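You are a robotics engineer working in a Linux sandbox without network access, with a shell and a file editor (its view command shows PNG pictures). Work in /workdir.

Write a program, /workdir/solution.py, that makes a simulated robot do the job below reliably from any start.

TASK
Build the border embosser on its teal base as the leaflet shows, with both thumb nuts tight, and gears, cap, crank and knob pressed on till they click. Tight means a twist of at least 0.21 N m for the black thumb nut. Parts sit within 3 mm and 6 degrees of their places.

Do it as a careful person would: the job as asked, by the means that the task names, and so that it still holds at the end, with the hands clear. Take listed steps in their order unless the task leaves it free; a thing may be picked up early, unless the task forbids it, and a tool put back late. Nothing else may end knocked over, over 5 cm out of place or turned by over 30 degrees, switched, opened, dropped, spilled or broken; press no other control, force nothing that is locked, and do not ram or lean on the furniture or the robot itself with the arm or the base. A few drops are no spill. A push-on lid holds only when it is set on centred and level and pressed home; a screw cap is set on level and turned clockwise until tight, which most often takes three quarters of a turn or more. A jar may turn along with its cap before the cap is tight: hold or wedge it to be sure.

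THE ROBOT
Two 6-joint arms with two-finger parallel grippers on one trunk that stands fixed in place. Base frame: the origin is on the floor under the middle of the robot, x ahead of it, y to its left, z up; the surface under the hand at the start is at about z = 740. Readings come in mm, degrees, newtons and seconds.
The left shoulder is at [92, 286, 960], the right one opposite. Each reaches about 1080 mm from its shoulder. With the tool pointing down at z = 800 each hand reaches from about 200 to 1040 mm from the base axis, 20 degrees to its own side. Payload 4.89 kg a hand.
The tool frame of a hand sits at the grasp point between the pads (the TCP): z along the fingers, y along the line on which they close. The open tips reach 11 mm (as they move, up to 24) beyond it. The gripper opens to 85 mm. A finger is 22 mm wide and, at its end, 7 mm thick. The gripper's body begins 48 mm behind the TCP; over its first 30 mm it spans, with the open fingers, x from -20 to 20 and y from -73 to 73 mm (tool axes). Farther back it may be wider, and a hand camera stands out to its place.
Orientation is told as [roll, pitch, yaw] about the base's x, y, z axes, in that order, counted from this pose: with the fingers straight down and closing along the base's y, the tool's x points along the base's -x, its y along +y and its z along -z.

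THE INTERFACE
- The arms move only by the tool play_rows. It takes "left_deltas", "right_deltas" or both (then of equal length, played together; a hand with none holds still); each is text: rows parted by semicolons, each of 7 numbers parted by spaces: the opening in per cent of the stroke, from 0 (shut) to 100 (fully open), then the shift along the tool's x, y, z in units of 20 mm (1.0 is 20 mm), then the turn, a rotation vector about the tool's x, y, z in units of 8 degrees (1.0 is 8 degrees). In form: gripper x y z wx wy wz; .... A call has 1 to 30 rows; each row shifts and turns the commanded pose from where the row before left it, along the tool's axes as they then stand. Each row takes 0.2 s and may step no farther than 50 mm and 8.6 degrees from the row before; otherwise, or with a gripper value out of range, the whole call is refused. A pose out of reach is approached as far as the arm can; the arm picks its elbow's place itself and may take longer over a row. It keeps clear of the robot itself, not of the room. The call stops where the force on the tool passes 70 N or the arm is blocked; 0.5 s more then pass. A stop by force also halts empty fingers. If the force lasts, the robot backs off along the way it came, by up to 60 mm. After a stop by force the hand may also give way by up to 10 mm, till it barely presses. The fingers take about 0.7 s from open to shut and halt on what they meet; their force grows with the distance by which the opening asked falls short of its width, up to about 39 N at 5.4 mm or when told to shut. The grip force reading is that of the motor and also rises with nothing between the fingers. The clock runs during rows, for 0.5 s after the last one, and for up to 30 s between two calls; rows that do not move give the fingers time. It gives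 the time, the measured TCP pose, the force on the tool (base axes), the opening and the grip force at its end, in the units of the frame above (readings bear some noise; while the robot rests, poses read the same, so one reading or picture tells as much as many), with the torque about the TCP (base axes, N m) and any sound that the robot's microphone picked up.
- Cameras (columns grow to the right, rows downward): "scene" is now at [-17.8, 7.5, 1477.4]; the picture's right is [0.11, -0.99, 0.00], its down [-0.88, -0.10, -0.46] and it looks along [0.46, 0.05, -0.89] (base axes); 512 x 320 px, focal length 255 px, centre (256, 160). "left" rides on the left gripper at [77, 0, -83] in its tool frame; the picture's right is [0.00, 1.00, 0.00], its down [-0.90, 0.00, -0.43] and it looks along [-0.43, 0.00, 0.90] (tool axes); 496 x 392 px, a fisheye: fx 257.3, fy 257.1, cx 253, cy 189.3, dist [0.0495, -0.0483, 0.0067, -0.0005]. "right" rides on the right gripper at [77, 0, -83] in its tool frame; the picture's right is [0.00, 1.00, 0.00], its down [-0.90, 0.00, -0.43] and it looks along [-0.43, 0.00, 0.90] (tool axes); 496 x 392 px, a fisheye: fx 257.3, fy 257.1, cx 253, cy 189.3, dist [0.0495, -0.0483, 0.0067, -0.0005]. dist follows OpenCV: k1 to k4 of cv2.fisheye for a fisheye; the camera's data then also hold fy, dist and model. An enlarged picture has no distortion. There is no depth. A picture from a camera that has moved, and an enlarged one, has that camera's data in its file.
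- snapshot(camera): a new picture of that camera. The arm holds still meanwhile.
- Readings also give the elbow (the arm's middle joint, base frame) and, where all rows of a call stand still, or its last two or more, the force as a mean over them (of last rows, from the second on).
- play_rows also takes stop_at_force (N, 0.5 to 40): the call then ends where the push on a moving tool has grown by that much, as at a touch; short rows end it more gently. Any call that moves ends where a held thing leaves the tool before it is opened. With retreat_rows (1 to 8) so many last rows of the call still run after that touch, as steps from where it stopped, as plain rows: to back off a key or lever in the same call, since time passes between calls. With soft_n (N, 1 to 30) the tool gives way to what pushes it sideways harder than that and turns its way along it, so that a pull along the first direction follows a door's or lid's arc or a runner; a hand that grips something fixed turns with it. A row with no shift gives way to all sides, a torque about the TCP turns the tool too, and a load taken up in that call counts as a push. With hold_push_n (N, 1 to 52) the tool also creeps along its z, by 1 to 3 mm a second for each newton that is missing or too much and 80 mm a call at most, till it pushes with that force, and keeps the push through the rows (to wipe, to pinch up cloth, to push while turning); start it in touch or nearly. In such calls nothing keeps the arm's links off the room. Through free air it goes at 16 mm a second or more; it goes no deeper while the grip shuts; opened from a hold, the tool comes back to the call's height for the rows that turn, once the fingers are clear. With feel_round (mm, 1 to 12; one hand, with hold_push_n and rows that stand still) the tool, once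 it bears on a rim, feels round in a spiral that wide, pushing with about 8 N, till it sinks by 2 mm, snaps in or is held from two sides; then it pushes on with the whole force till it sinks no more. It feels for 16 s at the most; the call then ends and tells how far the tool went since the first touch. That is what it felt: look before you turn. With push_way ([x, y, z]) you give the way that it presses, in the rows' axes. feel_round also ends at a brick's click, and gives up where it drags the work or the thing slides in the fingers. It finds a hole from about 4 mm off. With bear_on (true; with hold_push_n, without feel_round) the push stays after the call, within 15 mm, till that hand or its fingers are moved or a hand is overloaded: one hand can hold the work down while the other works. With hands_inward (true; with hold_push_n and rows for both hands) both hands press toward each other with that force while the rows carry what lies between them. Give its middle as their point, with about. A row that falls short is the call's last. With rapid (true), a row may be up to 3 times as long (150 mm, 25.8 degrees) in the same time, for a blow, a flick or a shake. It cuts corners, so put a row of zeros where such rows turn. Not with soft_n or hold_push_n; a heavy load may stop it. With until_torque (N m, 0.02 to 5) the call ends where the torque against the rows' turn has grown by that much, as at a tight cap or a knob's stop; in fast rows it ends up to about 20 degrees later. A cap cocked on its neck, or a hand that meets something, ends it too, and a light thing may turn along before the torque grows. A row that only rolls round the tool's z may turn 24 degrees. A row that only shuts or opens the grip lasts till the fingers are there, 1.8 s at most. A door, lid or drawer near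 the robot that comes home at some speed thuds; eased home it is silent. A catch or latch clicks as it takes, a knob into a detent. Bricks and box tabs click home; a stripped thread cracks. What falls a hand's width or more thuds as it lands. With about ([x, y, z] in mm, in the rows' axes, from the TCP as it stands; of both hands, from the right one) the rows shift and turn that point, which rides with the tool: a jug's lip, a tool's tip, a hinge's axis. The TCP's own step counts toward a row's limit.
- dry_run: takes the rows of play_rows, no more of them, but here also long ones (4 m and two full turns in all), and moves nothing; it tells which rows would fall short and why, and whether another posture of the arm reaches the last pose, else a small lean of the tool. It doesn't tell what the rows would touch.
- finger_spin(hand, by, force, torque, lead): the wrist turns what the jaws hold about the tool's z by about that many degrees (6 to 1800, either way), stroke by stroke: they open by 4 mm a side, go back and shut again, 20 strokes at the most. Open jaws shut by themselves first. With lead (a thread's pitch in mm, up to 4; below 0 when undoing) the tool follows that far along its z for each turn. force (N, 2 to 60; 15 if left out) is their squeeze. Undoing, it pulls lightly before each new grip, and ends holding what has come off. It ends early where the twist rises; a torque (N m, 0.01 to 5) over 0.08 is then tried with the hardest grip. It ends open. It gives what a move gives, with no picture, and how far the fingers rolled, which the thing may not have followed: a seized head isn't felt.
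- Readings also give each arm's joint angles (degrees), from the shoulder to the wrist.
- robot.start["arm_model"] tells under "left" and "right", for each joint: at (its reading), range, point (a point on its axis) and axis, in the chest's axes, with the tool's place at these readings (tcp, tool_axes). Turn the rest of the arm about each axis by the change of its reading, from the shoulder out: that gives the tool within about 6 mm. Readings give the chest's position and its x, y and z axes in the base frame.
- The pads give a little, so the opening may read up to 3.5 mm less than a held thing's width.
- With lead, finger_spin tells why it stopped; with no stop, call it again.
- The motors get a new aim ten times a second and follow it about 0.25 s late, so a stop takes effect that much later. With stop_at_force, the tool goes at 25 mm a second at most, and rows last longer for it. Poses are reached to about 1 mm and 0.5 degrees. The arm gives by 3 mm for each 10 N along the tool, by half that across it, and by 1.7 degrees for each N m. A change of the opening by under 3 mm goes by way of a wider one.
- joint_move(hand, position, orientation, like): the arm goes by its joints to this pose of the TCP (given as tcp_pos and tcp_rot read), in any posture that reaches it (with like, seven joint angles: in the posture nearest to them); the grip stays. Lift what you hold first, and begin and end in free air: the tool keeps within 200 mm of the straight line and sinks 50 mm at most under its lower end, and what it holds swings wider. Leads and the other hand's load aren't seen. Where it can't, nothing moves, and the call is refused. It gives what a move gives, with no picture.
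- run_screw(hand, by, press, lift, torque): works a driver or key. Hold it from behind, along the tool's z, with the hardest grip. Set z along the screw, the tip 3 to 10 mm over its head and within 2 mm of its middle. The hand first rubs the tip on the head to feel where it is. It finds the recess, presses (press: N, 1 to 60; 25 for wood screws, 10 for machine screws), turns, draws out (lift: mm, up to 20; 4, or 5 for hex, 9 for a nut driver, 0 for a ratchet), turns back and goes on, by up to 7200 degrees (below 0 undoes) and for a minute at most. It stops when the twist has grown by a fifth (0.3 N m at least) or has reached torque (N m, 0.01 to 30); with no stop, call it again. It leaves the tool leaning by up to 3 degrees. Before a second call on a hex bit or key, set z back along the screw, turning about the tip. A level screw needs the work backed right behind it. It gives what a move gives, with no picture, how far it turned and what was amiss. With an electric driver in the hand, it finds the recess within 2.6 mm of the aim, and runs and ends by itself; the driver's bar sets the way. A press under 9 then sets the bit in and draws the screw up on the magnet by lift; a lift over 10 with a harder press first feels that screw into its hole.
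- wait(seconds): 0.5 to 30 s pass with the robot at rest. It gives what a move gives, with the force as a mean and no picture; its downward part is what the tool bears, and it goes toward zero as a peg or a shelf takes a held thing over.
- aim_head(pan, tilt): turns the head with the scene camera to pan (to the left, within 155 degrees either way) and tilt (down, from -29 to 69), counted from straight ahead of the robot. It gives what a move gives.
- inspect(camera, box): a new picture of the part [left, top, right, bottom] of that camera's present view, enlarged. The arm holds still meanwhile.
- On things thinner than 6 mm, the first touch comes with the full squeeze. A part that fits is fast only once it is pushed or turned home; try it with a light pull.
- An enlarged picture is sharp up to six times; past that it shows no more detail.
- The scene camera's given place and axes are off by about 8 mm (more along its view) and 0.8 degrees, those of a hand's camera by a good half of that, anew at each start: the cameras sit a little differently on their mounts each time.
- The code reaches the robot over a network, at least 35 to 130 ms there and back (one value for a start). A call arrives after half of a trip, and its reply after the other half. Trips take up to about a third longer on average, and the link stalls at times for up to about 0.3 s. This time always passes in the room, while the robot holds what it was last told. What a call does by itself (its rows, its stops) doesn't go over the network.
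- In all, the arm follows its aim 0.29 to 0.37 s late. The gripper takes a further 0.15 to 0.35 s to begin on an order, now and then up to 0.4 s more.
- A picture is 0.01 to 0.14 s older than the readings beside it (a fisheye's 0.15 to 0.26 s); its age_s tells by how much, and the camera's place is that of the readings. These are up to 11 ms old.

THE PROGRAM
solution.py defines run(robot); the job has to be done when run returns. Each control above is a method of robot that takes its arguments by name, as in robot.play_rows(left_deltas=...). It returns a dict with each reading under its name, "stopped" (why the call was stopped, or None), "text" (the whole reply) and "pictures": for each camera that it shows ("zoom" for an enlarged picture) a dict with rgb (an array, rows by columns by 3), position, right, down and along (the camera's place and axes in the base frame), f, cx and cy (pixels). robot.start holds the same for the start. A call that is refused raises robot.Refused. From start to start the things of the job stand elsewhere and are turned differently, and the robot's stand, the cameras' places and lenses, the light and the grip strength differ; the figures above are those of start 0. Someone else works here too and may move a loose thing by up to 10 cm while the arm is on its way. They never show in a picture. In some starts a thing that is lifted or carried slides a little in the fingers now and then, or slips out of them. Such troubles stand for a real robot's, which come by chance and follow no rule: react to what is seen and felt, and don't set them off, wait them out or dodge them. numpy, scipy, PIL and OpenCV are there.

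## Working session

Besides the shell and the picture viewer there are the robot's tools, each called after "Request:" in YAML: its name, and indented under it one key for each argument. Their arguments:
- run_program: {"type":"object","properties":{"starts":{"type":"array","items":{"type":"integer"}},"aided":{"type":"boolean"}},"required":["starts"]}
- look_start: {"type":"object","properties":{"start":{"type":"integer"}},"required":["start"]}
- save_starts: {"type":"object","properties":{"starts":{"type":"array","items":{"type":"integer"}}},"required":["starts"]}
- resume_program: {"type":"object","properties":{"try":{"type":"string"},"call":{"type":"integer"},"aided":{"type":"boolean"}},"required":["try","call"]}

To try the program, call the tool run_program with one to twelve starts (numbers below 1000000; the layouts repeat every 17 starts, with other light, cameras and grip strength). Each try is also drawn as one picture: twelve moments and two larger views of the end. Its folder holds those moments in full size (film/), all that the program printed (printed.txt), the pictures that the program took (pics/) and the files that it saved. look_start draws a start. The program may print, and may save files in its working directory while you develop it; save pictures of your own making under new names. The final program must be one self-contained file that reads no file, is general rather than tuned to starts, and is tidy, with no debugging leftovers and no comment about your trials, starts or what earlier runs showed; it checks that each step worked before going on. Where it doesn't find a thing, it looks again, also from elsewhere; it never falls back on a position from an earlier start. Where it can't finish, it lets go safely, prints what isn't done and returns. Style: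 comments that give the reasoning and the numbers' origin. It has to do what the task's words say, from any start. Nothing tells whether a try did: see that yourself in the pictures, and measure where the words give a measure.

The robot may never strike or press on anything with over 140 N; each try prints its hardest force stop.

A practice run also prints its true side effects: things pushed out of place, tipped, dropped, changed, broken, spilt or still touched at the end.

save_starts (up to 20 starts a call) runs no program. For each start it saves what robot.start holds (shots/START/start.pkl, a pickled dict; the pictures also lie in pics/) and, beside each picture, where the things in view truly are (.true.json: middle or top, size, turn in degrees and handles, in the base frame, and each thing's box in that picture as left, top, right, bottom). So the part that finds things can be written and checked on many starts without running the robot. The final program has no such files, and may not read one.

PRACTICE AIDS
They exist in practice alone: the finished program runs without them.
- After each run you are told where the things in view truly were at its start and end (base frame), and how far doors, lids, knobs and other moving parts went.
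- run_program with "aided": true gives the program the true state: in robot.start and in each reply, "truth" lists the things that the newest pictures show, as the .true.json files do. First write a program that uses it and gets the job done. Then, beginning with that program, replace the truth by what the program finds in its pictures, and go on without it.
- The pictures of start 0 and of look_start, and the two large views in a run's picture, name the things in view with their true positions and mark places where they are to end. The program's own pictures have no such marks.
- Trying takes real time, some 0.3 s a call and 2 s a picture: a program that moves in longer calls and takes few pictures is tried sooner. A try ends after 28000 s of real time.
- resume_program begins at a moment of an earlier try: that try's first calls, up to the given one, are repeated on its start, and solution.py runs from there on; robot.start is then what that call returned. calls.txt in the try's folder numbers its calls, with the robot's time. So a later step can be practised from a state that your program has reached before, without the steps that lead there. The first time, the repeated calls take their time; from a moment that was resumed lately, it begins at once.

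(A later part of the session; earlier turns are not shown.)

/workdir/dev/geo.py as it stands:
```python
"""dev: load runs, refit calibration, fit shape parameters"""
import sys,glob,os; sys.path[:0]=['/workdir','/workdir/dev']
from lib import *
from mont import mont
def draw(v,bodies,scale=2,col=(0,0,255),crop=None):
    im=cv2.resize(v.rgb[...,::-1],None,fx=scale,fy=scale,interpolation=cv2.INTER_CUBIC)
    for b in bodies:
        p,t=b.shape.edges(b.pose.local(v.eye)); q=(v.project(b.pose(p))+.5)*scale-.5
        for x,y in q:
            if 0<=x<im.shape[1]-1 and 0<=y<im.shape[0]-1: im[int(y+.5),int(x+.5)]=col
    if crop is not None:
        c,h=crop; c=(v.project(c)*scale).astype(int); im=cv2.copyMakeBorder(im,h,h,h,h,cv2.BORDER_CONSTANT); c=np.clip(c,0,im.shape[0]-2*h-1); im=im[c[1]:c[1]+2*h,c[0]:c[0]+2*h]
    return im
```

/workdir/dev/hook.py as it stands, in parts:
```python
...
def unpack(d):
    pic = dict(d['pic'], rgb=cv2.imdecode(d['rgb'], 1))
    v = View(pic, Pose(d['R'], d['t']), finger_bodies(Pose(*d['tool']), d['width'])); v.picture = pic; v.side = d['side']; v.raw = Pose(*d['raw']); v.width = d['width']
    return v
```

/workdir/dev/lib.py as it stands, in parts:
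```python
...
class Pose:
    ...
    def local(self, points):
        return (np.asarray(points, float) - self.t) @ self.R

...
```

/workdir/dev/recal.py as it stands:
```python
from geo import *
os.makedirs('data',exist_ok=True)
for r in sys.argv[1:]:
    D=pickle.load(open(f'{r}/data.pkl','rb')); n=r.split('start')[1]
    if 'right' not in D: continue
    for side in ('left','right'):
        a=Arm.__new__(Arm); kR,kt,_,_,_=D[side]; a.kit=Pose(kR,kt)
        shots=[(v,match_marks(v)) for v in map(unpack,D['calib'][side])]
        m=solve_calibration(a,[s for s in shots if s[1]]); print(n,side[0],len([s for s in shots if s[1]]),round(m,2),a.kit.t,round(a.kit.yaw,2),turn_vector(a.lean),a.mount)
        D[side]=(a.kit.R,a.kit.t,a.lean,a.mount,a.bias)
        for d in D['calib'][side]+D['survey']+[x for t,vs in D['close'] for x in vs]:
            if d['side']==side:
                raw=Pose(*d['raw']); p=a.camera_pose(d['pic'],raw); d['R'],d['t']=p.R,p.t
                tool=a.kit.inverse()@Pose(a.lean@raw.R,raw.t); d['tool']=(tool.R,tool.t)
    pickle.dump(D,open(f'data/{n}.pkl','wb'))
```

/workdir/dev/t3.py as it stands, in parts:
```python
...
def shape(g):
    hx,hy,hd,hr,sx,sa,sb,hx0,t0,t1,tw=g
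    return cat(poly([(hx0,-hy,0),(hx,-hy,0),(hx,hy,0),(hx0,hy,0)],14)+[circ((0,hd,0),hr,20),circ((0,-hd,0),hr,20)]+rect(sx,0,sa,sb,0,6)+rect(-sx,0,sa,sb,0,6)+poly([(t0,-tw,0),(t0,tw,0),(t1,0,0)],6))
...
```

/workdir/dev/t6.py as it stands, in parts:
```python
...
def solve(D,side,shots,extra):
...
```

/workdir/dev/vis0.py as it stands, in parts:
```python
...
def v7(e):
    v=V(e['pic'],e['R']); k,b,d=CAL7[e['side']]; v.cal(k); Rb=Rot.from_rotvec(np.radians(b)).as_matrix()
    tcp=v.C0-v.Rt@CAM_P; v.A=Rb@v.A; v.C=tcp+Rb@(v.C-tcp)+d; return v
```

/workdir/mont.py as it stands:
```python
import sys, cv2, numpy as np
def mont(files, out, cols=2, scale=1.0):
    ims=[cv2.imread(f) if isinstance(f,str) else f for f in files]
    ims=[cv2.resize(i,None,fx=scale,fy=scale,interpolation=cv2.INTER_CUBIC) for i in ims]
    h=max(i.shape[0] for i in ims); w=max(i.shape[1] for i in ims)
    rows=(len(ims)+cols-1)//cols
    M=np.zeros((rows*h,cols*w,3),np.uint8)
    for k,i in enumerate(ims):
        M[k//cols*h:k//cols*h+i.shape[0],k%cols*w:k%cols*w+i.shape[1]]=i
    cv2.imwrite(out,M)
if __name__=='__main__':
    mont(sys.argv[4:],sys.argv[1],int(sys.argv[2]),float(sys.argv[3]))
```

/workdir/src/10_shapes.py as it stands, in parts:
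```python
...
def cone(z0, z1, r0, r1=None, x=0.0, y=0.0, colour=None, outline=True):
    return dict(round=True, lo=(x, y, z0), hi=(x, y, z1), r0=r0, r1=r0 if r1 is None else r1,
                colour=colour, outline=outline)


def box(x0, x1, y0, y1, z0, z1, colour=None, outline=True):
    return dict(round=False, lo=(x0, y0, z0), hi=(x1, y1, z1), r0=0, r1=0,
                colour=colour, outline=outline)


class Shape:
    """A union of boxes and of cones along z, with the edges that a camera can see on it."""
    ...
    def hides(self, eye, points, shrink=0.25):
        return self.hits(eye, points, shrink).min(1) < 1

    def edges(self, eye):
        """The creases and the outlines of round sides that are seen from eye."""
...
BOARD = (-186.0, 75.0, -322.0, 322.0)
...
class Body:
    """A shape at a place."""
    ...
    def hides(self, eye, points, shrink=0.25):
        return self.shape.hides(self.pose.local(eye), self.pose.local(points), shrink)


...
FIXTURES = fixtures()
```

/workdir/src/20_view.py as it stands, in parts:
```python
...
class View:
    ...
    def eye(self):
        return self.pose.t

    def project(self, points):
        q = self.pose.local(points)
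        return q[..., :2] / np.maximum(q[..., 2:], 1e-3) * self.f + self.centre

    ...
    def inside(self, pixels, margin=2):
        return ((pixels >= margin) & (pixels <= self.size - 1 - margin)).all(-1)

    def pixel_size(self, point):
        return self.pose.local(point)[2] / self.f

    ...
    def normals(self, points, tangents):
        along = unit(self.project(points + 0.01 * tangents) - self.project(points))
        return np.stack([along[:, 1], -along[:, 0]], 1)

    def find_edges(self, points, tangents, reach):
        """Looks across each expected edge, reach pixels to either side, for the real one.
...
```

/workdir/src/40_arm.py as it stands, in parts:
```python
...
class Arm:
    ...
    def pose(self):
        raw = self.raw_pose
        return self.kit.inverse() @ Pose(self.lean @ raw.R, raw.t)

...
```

Request:
run_program:
  starts: [21,22,27,30,31,32,33]
  aided: true

```text
start 21: the program ran to its end; ended at 106 s after 66 calls; force stops 0; side effects: none; picture: runs/010_start21/film.png
truly, at the start (base frame, mm): bronze bush middle [643.0, 314.0, 747.0], turned 129.0 degrees; bronze bush middle [811.0, -371.0, 747.0], turned -18.0 degrees; bronze bush middle [594.0, 338.0, 747.0], turned 61.0 degrees; bronze bush middle [657.0, -243.0, 758.0], turned 38.0 degrees; brass pattern roller middle [509.0, 241.0, 795.0], turned 113.0 degrees; black pressure roller middle [592.0, -240.0, 802.0], turned -30.0 degrees; white strip guide middle [836.0, 219.0, 764.0], turned 61.0 degrees; spacer tube middle [719.0, 316.0, 766.0], turned 151.0 degrees; white strip guide middle [716.0, -242.0, 775.0], turned 88.0 degrees; spacer tube middle [529.0, -141.0, 766.0], turned 0.0 degrees; teal bridge plate middle [597.0, -20.0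, 764.0], turned -90.0 degrees; black thumb nut middle [507.0, -31.0, 749.0], turned 8.0 degrees; black thumb nut middle [797.0, -194.0, 760.0], turned -88.0 degrees; orange gear middle [836.0, -286.0, 748.0], turned 28.0 degrees; yellow gear middle [515.0, 310.0, 748.0], turned -147.0 degrees; black spindle cap middle [853.0, 259.0, 746.0], turned -29.0 degrees
truly, at the end (base frame, mm): bronze bush middle [643.0, 314.0, 747.0], turned 129.0 degrees; bronze bush middle [811.0, -371.0, 747.0], turned -18.0 degrees; bronze bush middle [594.0, 338.0, 747.0], turned 61.0 degrees; bronze bush middle [657.0, -243.0, 758.0], turned 38.0 degrees; brass pattern roller middle [509.0, 241.0, 795.0], turned 113.0 degrees; black pressure roller middle [592.0, -240.0, 802.0], turned -30.0 degrees; white strip guide middle [836.0, 219.0, 764.0], turned 61.0 degrees; spacer tube middle [719.0, 316.0, 766.0], turned 151.0 degrees; white strip guide middle [716.0, -242.0, 775.0], turned 88.0 degrees; spacer tube middle [529.0, -141.0, 766.0], turned 0.0 degrees; teal bridge plate middle [597.0, -20.0, 764.0], turned -90.0 degrees; black thumb nut middle [507.0, -31.0, 749.0], turned 8.0 degrees; black thumb nut middle [797.0, -194.0, 760.0], turned -88.0 degrees; orange gear middle [836.0, -286.0, 748.0], turned 28.0 degrees; yellow gear middle [515.0, 310.0, 748.0], turned -147.0 degrees; black spindle cap middle [853.0, 259.0, 746.0], turned -29.0 degrees

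start 22: the program ran to its end; ended at 120 s after 80 calls; force stops 0; side effects: none; picture: runs/010_start22/film.png
truly, at the start (base frame, mm): bronze bush middle [193.0, -52.0, 747.0], turned 119.0 degrees; bronze bush middle [513.0, -62.0, 747.0], turned 131.0 degrees; bronze bush middle [193.0, 141.0, 747.0], turned -175.0 degrees; bronze bush middle [440.0, -181.0, 758.0], turned 12.0 degrees; brass pattern roller middle [379.0, 326.0, 795.0], turned -84.0 degrees; black pressure roller middle [407.0, -299.0, 766.0], turned -22.0 degrees; white strip guide middle [430.0, 237.0, 775.0], turned -112.0 degrees; spacer tube middle [474.0, 335.0, 749.0], turned 7.0 degrees; white strip guide middle [513.0, -182.0, 764.0], turned 85.0 degrees; spacer tube middle [248.0, 53.0, 777.0], turned 12.0 degrees; teal bridge plate middle [297.0, -20.0, 764.0], turned -90.0 degrees; black thumb nut middle [482.0, 153.0, 760.0], turned 170.0 degrees; black thumb nut middle [210.0, -282.0, 749.0], turned -127.0 degrees; orange gear middle [388.0, -194.0, 759.0], turned -151.0 degrees; yellow gear middle [396.0, 119.0, 759.0], turned -159.0 degrees; black spindle cap middle [483.0, 220.0, 757.0], turned -105.0 degrees
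truly, at the end (base frame, mm): bronze bush middle [193.0, -52.0, 747.0], turned 119.0 degrees; bronze bush middle [513.0, -62.0, 747.0], turned 131.0 degrees; bronze bush middle [193.0, 141.0, 747.0], turned -175.0 degrees; bronze bush middle [440.0, -181.0, 758.0], turned 12.0 degrees; brass pattern roller middle [379.0, 326.0, 795.0], turned -84.0 degrees; black pressure roller middle [407.0, -299.0, 766.0], turned -22.0 degrees; white strip guide middle [430.0, 237.0, 775.0], turned -112.0 degrees; spacer tube middle [474.0, 335.0, 749.0], turned 7.0 degrees; white strip guide middle [513.0, -182.0, 764.0], turned 85.0 degrees; spacer tube middle [248.0, 53.0, 777.0], turned 12.0 degrees; teal bridge plate middle [297.0, -20.0, 764.0], turned -90.0 degrees; black thumb nut middle [482.0, 153.0, 760.0], turned 170.0 degrees; black thumb nut middle [210.0, -282.0, 749.0], turned -127.0 degrees; orange gear middle [388.0, -194.0, 759.0], turned -151.0 degrees; yellow gear middle [396.0, 119.0, 759.0], turned -159.0 degrees; black spindle cap middle [483.0, 220.0, 757.0], turned -105.0 degrees

start 27: the program ran to its end; ended at 112 s after 68 calls; force stops 0; side effects: none; picture: runs/010_start27/film.png
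truly, at the start (base frame, mm): bronze bush middle [578.0, 353.0, 747.0], turned -115.0 degrees; bronze bush middle [546.0, 50.0, 747.0], turned -2.0 degrees; bronze bush middle [545.0, 277.0, 747.0], turned -106.0 degrees; bronze bush middle [583.0, -242.0, 748.0], turned -144.0 degrees; brass pattern roller middle [673.0, 210.0, 806.0], turned -141.0 degrees; black pressure roller middle [667.0, -161.0, 802.0], turned -60.0 degrees; white strip guide middle [809.0, 197.0, 775.0], turned 179.0 degrees; spacer tube middle [565.0, 321.0, 749.0], turned 80.0 degrees; white strip guide middle [808.0, -310.0, 764.0], turned -127.0 degrees; spacer tube middle [565.0, -93.0, 749.0], turned 85.0 degrees; teal bridge plate middle [647.0, 30.0, 764.0], turned -90.0 degrees; black thumb nut middle [573.0, -4.0, 749.0], turned -48.0 degrees; black thumb nut middle [869.0, -112.0, 754.0], turned -90.0 degrees; orange gear middle [703.0, -268.0, 759.0], turned -6.0 degrees; yellow gear middle [747.0, 337.0, 759.0], turned 72.0 degrees; black spindle cap middle [679.0, 424.0, 746.0], turned 54.0 degrees
truly, at the end (base frame, mm): bronze bush middle [578.0, 353.0, 747.0], turned -115.0 degrees; bronze bush middle [546.0, 50.0, 747.0], turned -2.0 degrees; bronze bush middle [545.0, 277.0, 747.0], turned -106.0 degrees; bronze bush middle [583.0, -242.0, 748.0], turned -144.0 degrees; brass pattern roller middle [673.0, 210.0, 806.0], turned -141.0 degrees; black pressure roller middle [667.0, -161.0, 802.0], turned -60.0 degrees; white strip guide middle [809.0, 197.0, 775.0], turned 179.0 degrees; spacer tube middle [565.0, 321.0, 749.0], turned 80.0 degrees; white strip guide middle [808.0, -310.0, 764.0], turned -127.0 degrees; spacer tube middle [565.0, -93.0, 749.0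], turned 85.0 degrees; teal bridge plate middle [647.0, 30.0, 764.0], turned -90.0 degrees; black thumb nut middle [573.0, -4.0, 749.0], turned -48.0 degrees; black thumb nut middle [869.0, -112.0, 754.0], turned -90.0 degrees; orange gear middle [703.0, -268.0, 759.0], turned -6.0 degrees; yellow gear middle [747.0, 337.0, 759.0], turned 72.0 degrees; black spindle cap middle [679.0, 424.0, 746.0], turned 54.0 degrees

start 30: the program ran to its end; ended at 102 s after 72 calls; force stops 0; side effects: none; picture: runs/010_start30/film.png
truly, at the start (base frame, mm): bronze bush middle [258.0, -230.0, 758.0], turned -165.0 degrees; bronze bush middle [311.0, -203.0, 758.0], turned -147.0 degrees; bronze bush middle [239.0, 321.0, 747.0], turned 119.0 degrees; bronze bush middle [489.0, -220.0, 758.0], turned -142.0 degrees; brass pattern roller middle [387.0, 331.0, 795.0], turned 118.0 degrees; black pressure roller middle [401.0, -370.0, 791.0], turned 147.0 degrees; white strip guide middle [344.0, 260.0, 775.0], turned 66.0 degrees; spacer tube middle [482.0, 310.0, 766.0], turned 20.0 degrees; white strip guide middle [449.0, -180.0, 775.0], turned -165.0 degrees; spacer tube middle [500.0, 120.0, 777.0], turned 151.0 degrees; teal bridge plate middle [297.0, -20.0, 764.0], turned -90.0 degrees; black thumb nut middle [557.0, 225.0, 749.0], turned 164.0 degrees; black thumb nut middle [231.0, 118.0, 751.0], turned -4.0 degrees; orange gear middle [211.0, -112.0, 748.0], turned -37.0 degrees; yellow gear middle [212.0, 23.0, 748.0], turned -14.0 degrees; black spindle cap middle [291.0, 158.0, 757.0], turned 73.0 degrees
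truly, at the end (base frame, mm): bronze bush middle [258.0, -230.0, 758.0], turned -165.0 degrees; bronze bush middle [311.0, -203.0, 758.0], turned -147.0 degrees; bronze bush middle [239.0, 321.0, 747.0], turned 119.0 degrees; bronze bush middle [489.0, -220.0, 758.0], turned -142.0 degrees; brass pattern roller middle [387.0, 331.0, 795.0], turned 118.0 degrees; black pressure roller middle [401.0, -370.0, 791.0], turned 147.0 degrees; white strip guide middle [344.0, 260.0, 775.0], turned 66.0 degrees; spacer tube middle [482.0, 310.0, 766.0], turned 20.0 degrees; white strip guide middle [449.0, -180.0, 775.0], turned -165.0 degrees; spacer tube middle [500.0, 120.0, 777.0], turned 151.0 degrees; teal bridge plate middle [297.0, -20.0, 764.0], turned -90.0 degrees; black thumb nut middle [557.0, 225.0, 749.0], turned 164.0 degrees; black thumb nut middle [231.0, 118.0, 751.0], turned -4.0 degrees; orange gear middle [211.0, -112.0, 748.0], turned -37.0 degrees; yellow gear middle [212.0, 23.0, 748.0], turned -14.0 degrees; black spindle cap middle [291.0, 158.0, 757.0], turned 73.0 degrees

start 31: the program ran to its end; ended at 121 s after 80 calls; force stops 0; side effects: none; picture: runs/010_start31/film.png
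truly, at the start (base frame, mm): bronze bush middle [312.0, -37.0, 747.0], turned -168.0 degrees; bronze bush middle [344.0, 36.0, 758.0], turned 40.0 degrees; bronze bush middle [610.0, 324.0, 747.0], turned 56.0 degrees; bronze bush middle [312.0, -130.0, 747.0], turned 12.0 degrees; brass pattern roller middle [308.0, 137.0, 795.0], turned 169.0 degrees; black pressure roller middle [502.0, -238.0, 802.0], turned -170.0 degrees; white strip guide middle [456.0, 288.0, 775.0], turned 115.0 degrees; spacer tube middle [404.0, 287.0, 777.0], turned -64.0 degrees; white strip guide middle [621.0, -190.0, 764.0], turned -100.0 degrees; spacer tube middle [614.0, -259.0, 766.0], turned 167.0 degrees; teal bridge plate middle [397.0, -20.0, 764.0], turned -90.0 degrees; black thumb nut middle [315.0, 286.0, 749.0], turned 30.0 degrees; black thumb nut middle [530.0, -176.0, 760.0], turned 136.0 degrees; orange gear middle [613.0, -124.0, 755.0], turned -164.0 degrees; yellow gear middle [480.0, 342.0, 748.0], turned 132.0 degrees; black spindle cap middle [426.0, 173.0, 757.0], turned -116.0 degrees
truly, at the end (base frame, mm): bronze bush middle [312.0, -37.0, 747.0], turned -168.0 degrees; bronze bush middle [344.0, 36.0, 758.0], turned 40.0 degrees; bronze bush middle [610.0, 324.0, 747.0], turned 56.0 degrees; bronze bush middle [312.0, -130.0, 747.0], turned 12.0 degrees; brass pattern roller middle [308.0, 137.0, 795.0], turned 169.0 degrees; black pressure roller middle [502.0, -238.0, 802.0], turned -170.0 degrees; white strip guide middle [456.0, 288.0, 775.0], turned 115.0 degrees; spacer tube middle [404.0, 287.0, 777.0], turned -64.0 degrees; white strip guide middle [621.0, -190.0, 764.0], turned -100.0 degrees; spacer tube middle [614.0, -259.0, 766.0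], turned 167.0 degrees; teal bridge plate middle [397.0, -20.0, 764.0], turned -90.0 degrees; black thumb nut middle [315.0, 286.0, 749.0], turned 30.0 degrees; black thumb nut middle [530.0, -176.0, 760.0], turned 136.0 degrees; orange gear middle [613.0, -124.0, 755.0], turned -164.0 degrees; yellow gear middle [480.0, 342.0, 748.0], turned 132.0 degrees; black spindle cap middle [426.0, 173.0, 757.0], turned -116.0 degrees

start 32: the program ran to its end; ended at 116 s after 76 calls; force stops 0; side effects: none; picture: runs/010_start32/film.png
truly, at the start (base frame, mm): bronze bush middle [362.0, -126.0, 758.0], turned 20.0 degrees; bronze bush middle [509.0, 118.0, 748.0], turned -91.0 degrees; bronze bush middle [468.0, -225.0, 758.0], turned 150.0 degrees; brass pattern roller middle [412.0, 444.0, 795.0], turned 128.0 degrees; black pressure roller middle [252.0, -304.0, 755.0], turned 4.0 degrees; white strip guide middle [291.0, 448.0, 764.0], turned 159.0 degrees; spacer tube middle [411.0, 316.0, 777.0], turned -62.0 degrees; white strip guide middle [264.0, -88.0, 775.0], turned 12.0 degrees; spacer tube middle [266.0, -120.0, 777.0], turned -174.0 degrees; teal bridge plate middle [297.0, 80.0, 764.0], turned -90.0 degrees; black thumb nut middle [266.0, 313.0, 760.0], turned 70.0 degrees; black thumb nut middle [415.0, -256.0, 749.0], turned -68.0 degrees; orange gear middle [223.0, 135.0, 748.0], turned 52.0 degrees; yellow gear middle [387.0, 218.0, 759.0], turned 93.0 degrees; black spindle cap middle [273.0, 390.0, 757.0], turned -32.0 degrees; silver crank middle [488.0, -162.0, 766.0], turned -104.0 degrees
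truly, at the end (base frame, mm): bronze bush middle [362.0, -126.0, 758.0], turned 20.0 degrees; bronze bush middle [213.0, 31.0, 747.0], turned -60.0 degrees; bronze bush middle [509.0, 118.0, 748.0], turned -91.0 degrees; bronze bush middle [468.0, -225.0, 758.0], turned 150.0 degrees; brass pattern roller middle [412.0, 444.0, 795.0], turned 128.0 degrees; black pressure roller middle [252.0, -304.0, 755.0], turned 4.0 degrees; white strip guide middle [291.0, 448.0, 764.0], turned 159.0 degrees; spacer tube middle [411.0, 316.0, 777.0], turned -62.0 degrees; white strip guide middle [264.0, -88.0, 775.0], turned 12.0 degrees; spacer tube middle [266.0, -120.0, 777.0], turned -174.0 degrees; teal bridge plate middle [297.0, 80.0, 764.0], turned -90.0 degrees; black thumb nut middle [266.0, 313.0, 760.0], turned 70.0 degrees; black thumb nut middle [415.0, -256.0, 749.0], turned -68.0 degrees; orange gear middle [223.0, 135.0, 748.0], turned 52.0 degrees; yellow gear middle [387.0, 218.0, 759.0], turned 93.0 degrees; black spindle cap middle [273.0, 390.0, 757.0], turned -32.0 degrees

start 33: the program ran to its end; ended at 105 s after 72 calls; force stops 0; side effects: none; picture: runs/010_start33/film.png
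truly, at the start (base frame, mm): bronze bush middle [372.0, 248.0, 758.0], turned -5.0 degrees; bronze bush middle [468.0, -220.0, 758.0], turned -54.0 degrees; bronze bush middle [281.0, 184.0, 747.0], turned 116.0 degrees; bronze bush middle [304.0, -283.0, 758.0], turned 137.0 degrees; brass pattern roller middle [492.0, 257.0, 806.0], turned 97.0 degrees; black pressure roller middle [403.0, -172.0, 802.0], turned -34.0 degrees; white strip guide middle [349.0, 197.0, 775.0], turned -134.0 degrees; spacer tube middle [400.0, 118.0, 777.0], turned 68.0 degrees; white strip guide middle [330.0, -172.0, 775.0], turned 162.0 degrees; spacer tube middle [381.0, -277.0, 777.0], turned -78.0 degrees; teal bridge plate middle [347.0, -20.0, 764.0], turned -90.0 degrees; black thumb nut middle [455.0, 328.0, 749.0], turned -2.0 degrees; black thumb nut middle [262.0, 74.0, 749.0], turned -43.0 degrees; orange gear middle [255.0, 13.0, 748.0], turned 127.0 degrees; yellow gear middle [362.0, 290.0, 759.0], turned -93.0 degrees; black spindle cap middle [545.0, 117.0, 757.0], turned -127.0 degrees
truly, at the end (base frame, mm): bronze bush middle [372.0, 248.0, 758.0], turned -5.0 degrees; bronze bush middle [468.0, -220.0, 758.0], turned -54.0 degrees; bronze bush middle [281.0, 184.0, 747.0], turned 116.0 degrees; bronze bush middle [304.0, -283.0, 758.0], turned 137.0 degrees; brass pattern roller middle [492.0, 257.0, 806.0], turned 97.0 degrees; black pressure roller middle [403.0, -172.0, 802.0], turned -34.0 degrees; white strip guide middle [349.0, 197.0, 775.0], turned -134.0 degrees; spacer tube middle [400.0, 118.0, 777.0], turned 68.0 degrees; white strip guide middle [330.0, -172.0, 775.0], turned 162.0 degrees; spacer tube middle [381.0, -277.0, 777.0],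 turned -78.0 degrees; teal bridge plate middle [347.0, -20.0, 764.0], turned -90.0 degrees; black thumb nut middle [455.0, 328.0, 749.0], turned -2.0 degrees; black thumb nut middle [262.0, 74.0, 749.0], turned -43.0 degrees; orange gear middle [255.0, 13.0, 748.0], turned 127.0 degrees; yellow gear middle [362.0, 290.0, 759.0], turned -93.0 degrees; black spindle cap middle [545.0, 117.0, 757.0], turned -127.0 degrees
```

```bash
cd /workdir && python3 dev/recal.py runs/010_start*
cat > dev/t8.py <<'E'
from geo import *
D=pickle.load(open('data/33.pkl','rb'))
vs=[unpack(d) for d in D['survey']]
mont([draw(vs[i],FIXTURES,2) for i in (0,4,5,7)],'tmp/s.png',2,0.85)
E
python3 dev/t8.py
```

```text
21 l 4 0.18 [727.18 -14.1  739.65] -0.02 [ 0.01 -0.01 -0.17] [ 0.56 -0.06 -2.3   0.07 -0.24 -0.35]
21 r 7 0.15 [727.09 -20.39 739.81] -0.02 [-0.14 -0.02 -0.03] [ 0.7   2.    0.51  0.11 -0.23  0.22]
22 l 7 0.18 [427.3  -19.8  739.85] -0.0 [ 0.01 -0.11  0.14] [ 3.    1.12  2.88 -0.05 -0.47 -0.59]
22 r 6 0.12 [426.84 -19.82 739.31] 0.05 [ 0.04 -0.    0.09] [  3.56   1.31 -10.33   0.24  -0.3   -0.22]
27 l 6 0.17 [777.14  30.06 740.31] 0.04 [0.01 0.   0.01] [ 8.15 -0.15 -8.85  0.45  0.09 -0.77]
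27 r 4 0.18 [778.03  24.61 740.69] 0.09 [ 0.03 -0.    0.08] [ 5.64 -0.22 -0.56  0.09  0.   -0.  ]
30 l 7 0.15 [427.62 -20.41 740.14] -0.06 [-0.13 -0.23  0.34] [ 1.44  2.19 -4.88 -0.4  -0.08  0.68]
30 r 4 0.24 [428.11 -14.39 740.85] -0.08 [-0.    0.01  0.05] [ 1.06 -0.47 -1.51 -0.2   0.23  0.12]
31 l 7 0.18 [527.16 -19.88 739.84] 0.02 [-0.04 -0.04  0.14] [-0.    2.53 -1.9  -0.39  0.2  -0.31]
31 r 7 0.16 [526.58 -20.12 739.82] -0.03 [-0.06  0.11  0.16] [-0.34  0.32 -0.74 -0.14 -0.44  0.43]
32 l 7 0.17 [426.73  80.08 739.62] 0.08 [ 0.06  0.03 -0.  ] [-0.78 -1.42 -2.45  0.12 -0.1  -0.08]
32 r 7 0.13 [426.89  79.92 739.88] 0.02 [ 0.03  0.01 -0.08] [-5.98 -1.6   5.71 -0.5  -0.1   0.08]
33 l 7 0.16 [477.13 -20.18 739.53] 0.04 [ 0.06 -0.09 -0.03] [ 3.2  -0.22  5.4  -0.32 -0.3   0.41]
33 r 7 0.2 [477.16 -20.48 739.87] -0.03 [ 0.03 -0.13 -0.08] [ 1.17 -1.24  1.08  0.16 -0.08 -0.02]
```

View /workdir/tmp/s.png

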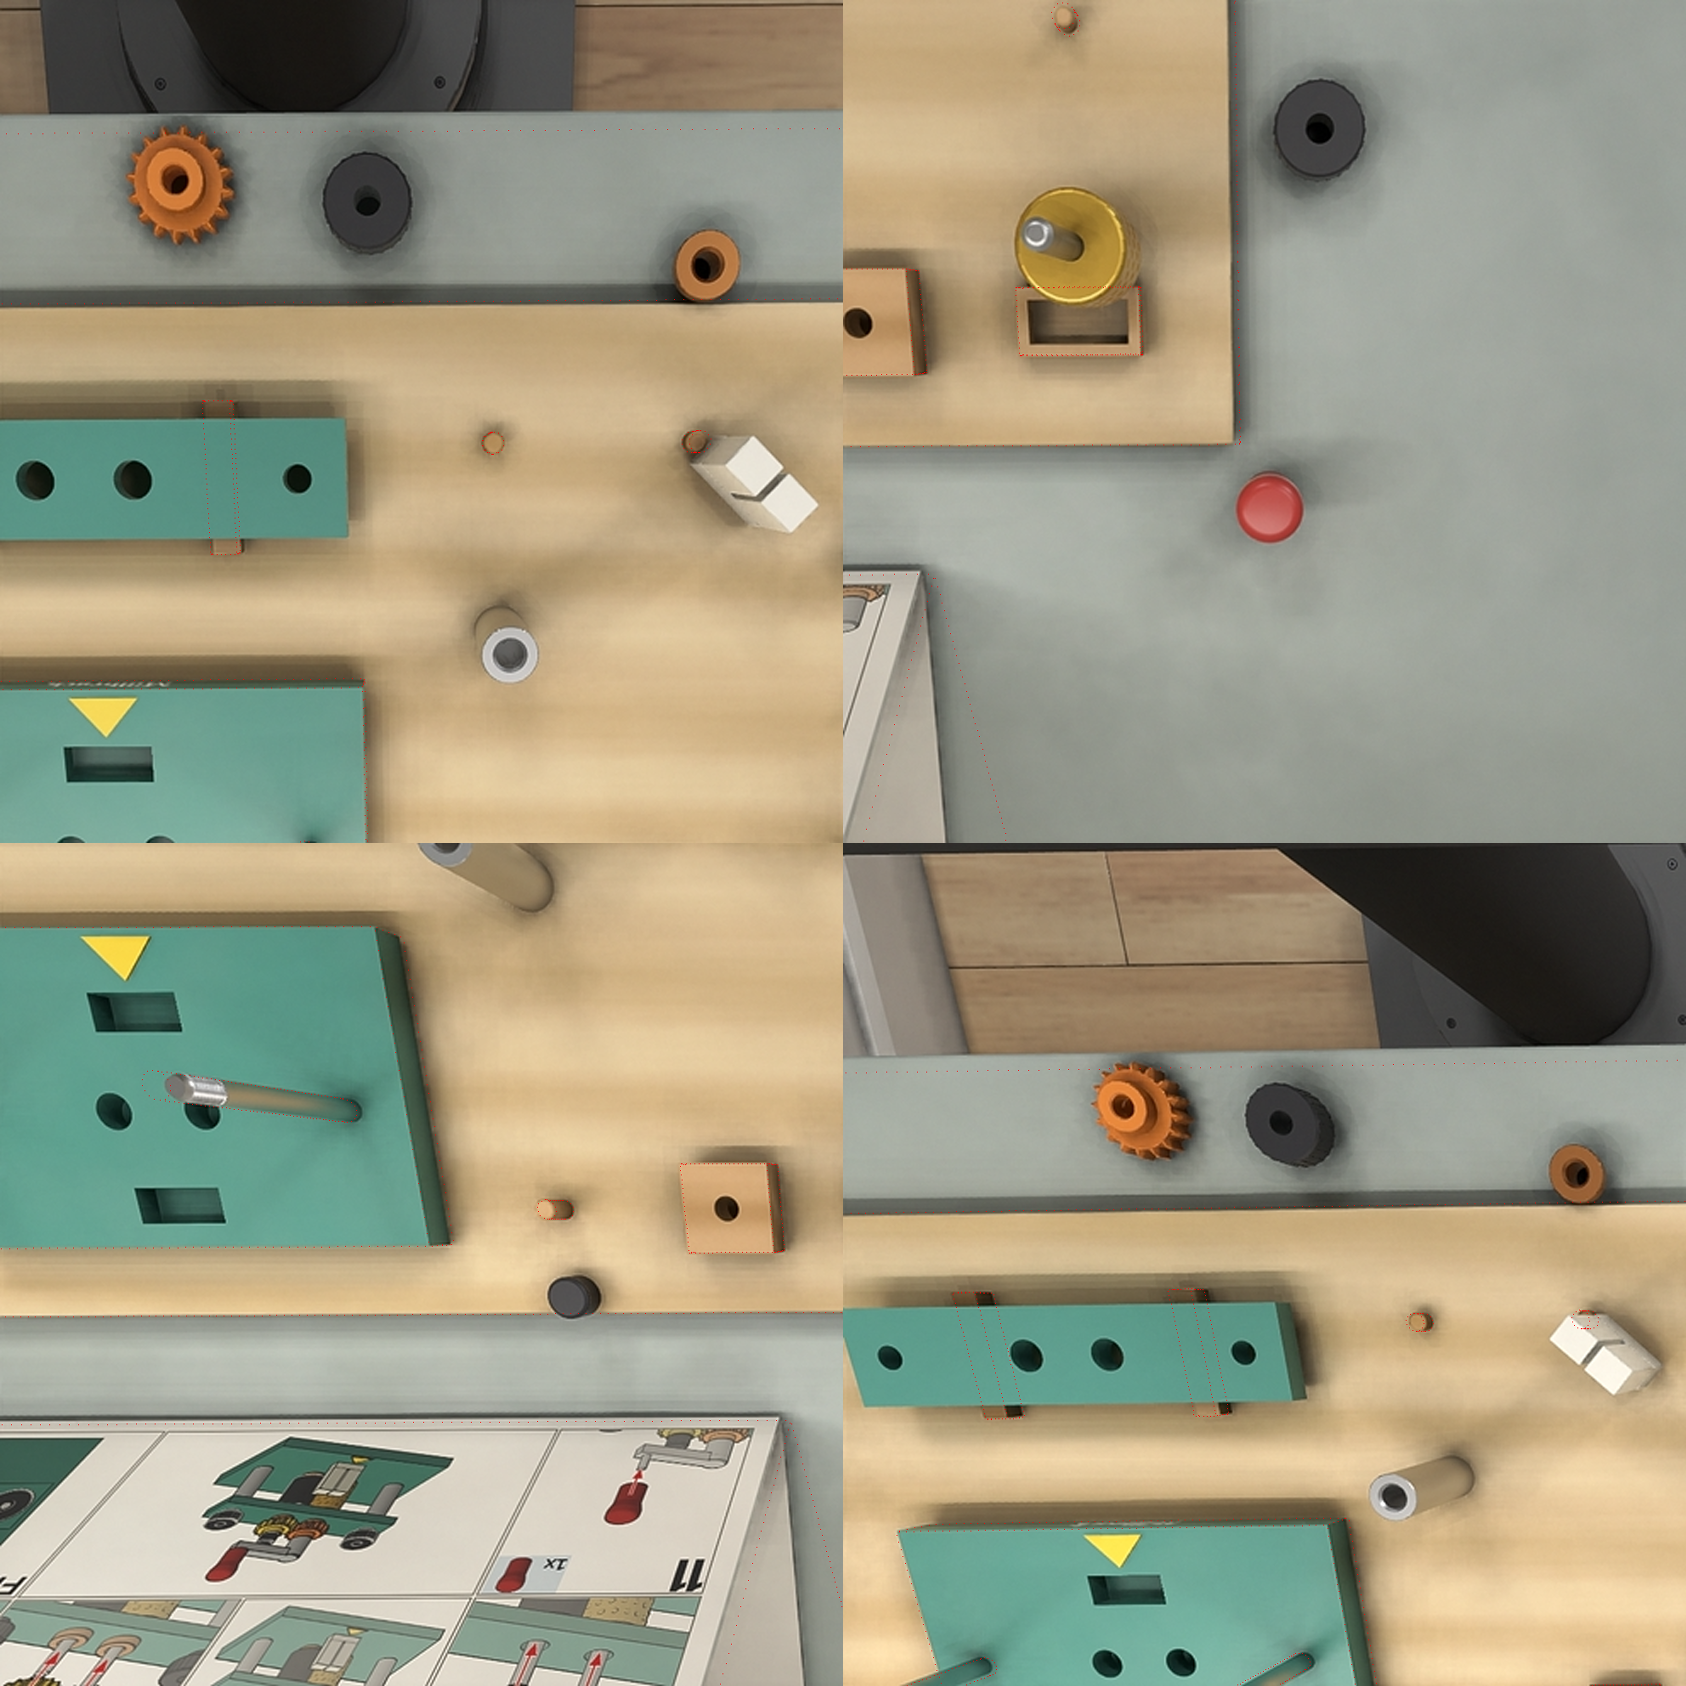

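```bash
cd /workdir && cat >> dev/geo.py <<'E'
from scipy.spatial import cKDTree
GOOD=[17,18,19,20,22,23,24,25,26,28,29,31,32,33]
def load(n): return pickle.load(open(f'/workdir/data/{n}.pkl','rb'))
def fitp(build,x0,views,reaches=(8,5,3,2,1.5),spread=3.0,occl=(),minc=5):
    """build(x)-> list of (body, views or None)"""
    x0=np.array(x0,float); x=x0.copy()
    for reach in reaches:
        M=[]
        for k,(b,vs) in enumerate(build(x)):
            for v in (vs or views):
                if not v.inside(v.project(b.centre),-b.shape.reach/v.pixel_size(b.centre)): continue
                p,t=b.shape.edges(b.pose.local(v.eye)); p=b.pose(p); t=t@b.pose.R.T
                ok=v.inside(v.project(p),5)
                for o in list(occl)+v.blockers: ok&=~o.hides(v.eye,p)
                if ok.sum()<4: continue
                f,n,c=v.find_edges(p[ok],t[ok],reach); u=c>minc
                if u.sum()>2: M.append((k,v,f[u],n[u]))
        def res(x):
            B=build(x); out=[(x-x0)/spread]
            for k,v,f,n in M:
                b=B[k][0]; p,t=b.shape.edges(b.pose.local(v.eye)); p=b.pose(p); t=t@b.pose.R.T
                q=v.project(p); nn=v.normals(p,t); w=reach*2
                feat=lambda n:w*np.stack([n[:,0]**2-n[:,1]**2,2*n[:,0]*n[:,1]],1)
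                i=cKDTree(np.hstack([q,feat(nn)])).query(np.hstack([f,feat(n)]))[1]
                out.append(((f-q[i])*nn[i]).sum(1)*np.sign((nn[i]*n).sum(1)))
            return np.concatenate(out)
        for it in range(2):
            r=res(x); J=np.stack([(res(x+0.05*e)-r)/0.05 for e in np.eye(len(x))],1); J[abs(J)>30]=0
            s=max(.35,reach/4); w=1/(1+(r/s)**2)**2/s**2; w[:len(x)]=1
            x=x-np.linalg.solve(J.T*w@J,J.T@(w*r))
    return x,np.median(abs(r[len(x):]))
E
cat > dev/t9.py <<'E'
from geo import *
on=11
def peg(x): return [(Body(Shape([cone(on,x[2],x[3],x=x[0],y=x[1])],[(x[2],x[3],x[0],x[1]),(on,x[3],x[0],x[1])])),None)]
def blk(x): return [(Body(Shape([box(x[0]-x[2],x[0]+x[2],x[1]-x[3],x[1]+x[3],on,x[4])])),None)]
views=[]
for n in (17,19,20,25,31,33):
    D=load(n); vs=[unpack(d) for d in D['survey']]; views+=vs
    b=lambda x:[(Body(Shape([box(x[0],555,-650,650,-1,0)],step=6)),None)]
    print(n,'table',fitp(b,[-245],vs,(25,15,8,4,2),20),'board',fitp(lambda x:[(Body(Shape([box(*x,0,on)],step=6)),None)],BOARD,vs))
for s in (1,-1):
    for g in ([35,s*136.5,25,3.5],[-142,s*136.5,19,3.5],[-142,s*(210-5*s),23,3.5],[-53.5,s*273.5,21,3.5]): print('peg',*fitp(peg,g,views,minc=3))
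    for g in ([35.3,s*205,16,16,26],[35.3,s*273.5,10.5,19.5,19],[-131,s*43.5,25,4.5,19]): print('blk',*fitp(blk,g,views,occl=[Body(Shape([box(-149,-111,-86,86,19,29)]))]))
print('blk',*fitp(blk,[-143,-268,10,3.7,29],views))
E
python3 dev/t9.py
```

```text
17 table (array([-244.44]), np.float64(0.34637468623392337)) board (array([-184.68,   74.94, -319.54,  319.47]), np.float64(0.23510006066526026))
19 table (array([-244.15]), np.float64(0.40279085759443917)) board (array([-184.67,   74.9 , -319.38,  319.96]), np.float64(0.2747880531097705))
20 table (array([-244.13]), np.float64(0.4289897022391036)) board (array([-184.69,   75.05, -319.65,  319.66]), np.float64(0.2641351815305738))
25 table (array([-244.6]), np.float64(0.40173654316828467)) board (array([-184.95,   74.58, -319.61,  319.68]), np.float64(0.2832817913683089))
31 table (array([-244.22]), np.float64(0.3398016007163142)) board (array([-184.7 ,   75.14, -319.72,  319.62]), np.float64(0.2511784077131484))
33 table (array([-243.81]), np.float64(0.7212242497233801)) board (array([-184.81,   75.41, -319.49,  319.76]), np.float64(0.3761875643517695))
peg [ 35.02 135.41  26.51   3.18] 0.40233582652876543
peg [-141.42  135.6    18.79    3.32] 0.4510268125857384
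peg [-141.4   203.06   17.97    3.41] 0.45978724782726943
peg [-53.03 271.44  19.23   2.67] 0.599454000549738
blk [ 35.09 204.48  16.22  14.8   27.13] 0.33622748681938447
blk [ 35.01 273.49  10.71  18.8   18.55] 0.39331616593130986
blk [-129.92   44.06   24.9     4.82   18.85] 0.36312964304164097
peg [  35.4  -135.32   27.75    3.63] 0.4171366047199099
peg [-140.99 -135.38   17.27    2.84] 0.43115201668579856
peg [-140.68 -214.45   17.41    3.56] 0.4901203652738337
peg [ -53.07 -271.81   18.22    3.04] 0.6993140357705956
blk [  35.28 -204.34   16.32   14.8    26.59] 0.3293477739633261
blk [  35.3  -272.84   10.64   18.92   19.21] 0.3298966120267234
blk [-129.8   -43.87   24.86    4.78   18.89] 0.36980622009670105
blk [-140.81 -268.46    9.82    3.58   30.87] 0.37119442123257085
```

```bash
cd /workdir && cat dev/vis0.py | head -60 && cat > dev/t10.py <<'E'
import sys; sys.path[:0]=['/workdir','/workdir/dev']
from vis0 import *
from mont import mont
L=pickle.load(open('/workdir/runs/007_start16/log.pkl','rb'))
ims=[]
for i in [7,8,9,10,22,23,43,46,49,52,55,58,61,44,53,59]:
    v=v7(L[i]); im=np.ascontiguousarray(v.rgb[...,::-1]); cv2.putText(im,str(i),(5,25),0,.8,(0,0,255),2); ims.append(im)
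mont(ims,'/workdir/tmp/s.png',4,0.8)
E
cd dev && python3 t10.py
```

```text
import numpy as np, cv2, json, glob, pickle
from scipy.spatial.transform import Rotation as Rot
from scipy.optimize import least_squares
from base0 import *
np.set_printoptions(suppress=True,precision=2,linewidth=200)
def loadpic(f):
    d=json.load(open(f[:-4]+'.json')); d['rgb']=cv2.imread(f)[:,:,::-1]; return d
class V:
    def __init__(s,pic,Rt=None):
        s.rgb=pic['rgb']; s.f0=s.f=pic['f']; s.c0=s.c=np.array([pic['cx'],pic['cy']]); s.C0=s.C=np.array(pic['position'],float)
        A=np.array([pic['right'],pic['down'],pic['along']],float).T; u,_,vt=np.linalg.svd(A); s.A0=s.A=u@vt
        s.Rt=s.A0@CAM_R.T if Rt is None else Rt
        s.g=cv2.GaussianBlur(s.rgb.astype(np.float32),(0,0),0.7)
    def cal(s,k):
        s.C=s.C0+s.Rt@k[:3]; s.A=s.Rt@Rot.from_rotvec(np.radians(k[3:6])).as_matrix()@s.Rt.T@s.A0
        s.f=s.f0*(1+k[6]/100) if len(k)>6 else s.f0
        s.c=s.c0+(k[7:9] if len(k)>7 else 0)
        return s
    def pr(s,P):
        q=(np.asarray(P)-s.C)@s.A; return q[...,:2]/q[...,2:]*s.f+s.c
    def ray(s,uv):
        uv=np.asarray(uv,float); d=np.concatenate([(uv-s.c)/s.f,np.ones(uv.shape[:-1]+(1,))],-1)@s.A.T; return d/np.linalg.norm(d,axis=-1,keepdims=True)
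    def onz(s,uv,z):
        d=s.ray(uv); return s.C+d*((z-s.C[2])/d[...,2:])
    def edges(s,P,T,rad):
        uv=s.pr(P); t=s.pr(P+T*0.01)-uv; t/=np.linalg.norm(t,axis=1,keepdims=True); n=np.stack([t[:,1],-t[:,0]],1)
        o=np.arange(-rad-1,rad+1.01,0.5); S=(uv[:,None]+n[:,None]*o[None,:,None]).astype(np.float32)
        I=cv2.remap(s.g,S[...,0],S[...,1],cv2.INTER_LINEAR)
        G=np.linalg.norm(I[:,2:]-I[:,:-2],axis=2); o=o[1:-1]
        W=G*np.exp(-0.5*(o/rad)**2); k=np.clip(W[:,1:-1].argmax(1)+1,1,len(o)-2); i=np.arange(len(P))
        a,b,c=G[i,k-1],G[i,k],G[i,k+1]; d=o[k]+0.5*np.clip(0.5*(a-c)/np.minimum(a-2*b+c,-1e-6),-1,1)
        ok=(b>6)&(uv>rad+2).all(1)&(uv<np.array(s.rgb.shape[1::-1])-rad-3).all(1)
        return uv+n*d[:,None],n,ok
    def ortho(s,org,ex,ey,w,h,res):
        x,y=np.meshgrid(np.arange(-w/2,w/2,res),np.arange(-h/2,h/2,res))
        uv=s.pr(np.array(org)+x[...,None]*np.array(ex)+y[...,None]*np.array(ey)).astype(np.float32)
        return cv2.remap(s.rgb,uv[...,0],uv[...,1],cv2.INTER_CUBIC)
def seg(a,b,n):
    a=np.array(a,float); b=np.array(b,float); t=np.linspace(0.12,0.88,n)[:,None]
    return a+(b-a)*t,np.tile((b-a)/np.linalg.norm(b-a),(n,1))
def circ(c,r,n):
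    a=np.arange(n)*2*np.pi/n; return np.array(c)+r*np.stack([np.cos(a),np.sin(a),0*a],1),np.stack([-np.sin(a),np.cos(a),0*a],1)
def poly(pts,n): return [seg(pts[i],pts[(i+1)%len(pts)],n) for i in range(len(pts))]
def rect(cx,cy,hx,hy,z,n): return poly([(cx-hx,cy-hy,z),(cx+hx,cy-hy,z),(cx+hx,cy+hy,z),(cx-hx,cy+hy,z)],n)
def cat(l): return np.concatenate([a for a,b in l]),np.concatenate([b for a,b in l])
def fit(views,model,x,rads,verbose=True,prior=None):
    """model(x,i,view)->P,T (may calibrate the view)"""
    x=np.array(x,float); x0=x.copy()
    for rad in rads:
        obs=[]
        for i,v in enumerate(views):
            P,T=model(x,i,v); obs.append(v.edges(P,T,rad))
        def res(x,split=False):
            r=[]
            for i,v in enumerate(views):
                P,T=model(x,i,v); q,n,ok=obs[i]; r.append(((v.pr(P)-q)*n).sum(1)[ok])
            if split: return r
            if prior is not None: r.append((x-x0)/prior)
            return np.concatenate(r)
        S=least_squares(res,x,loss='cauchy',f_scale=max(0.3,rad/6),max_nfev=15); x=S.x
```

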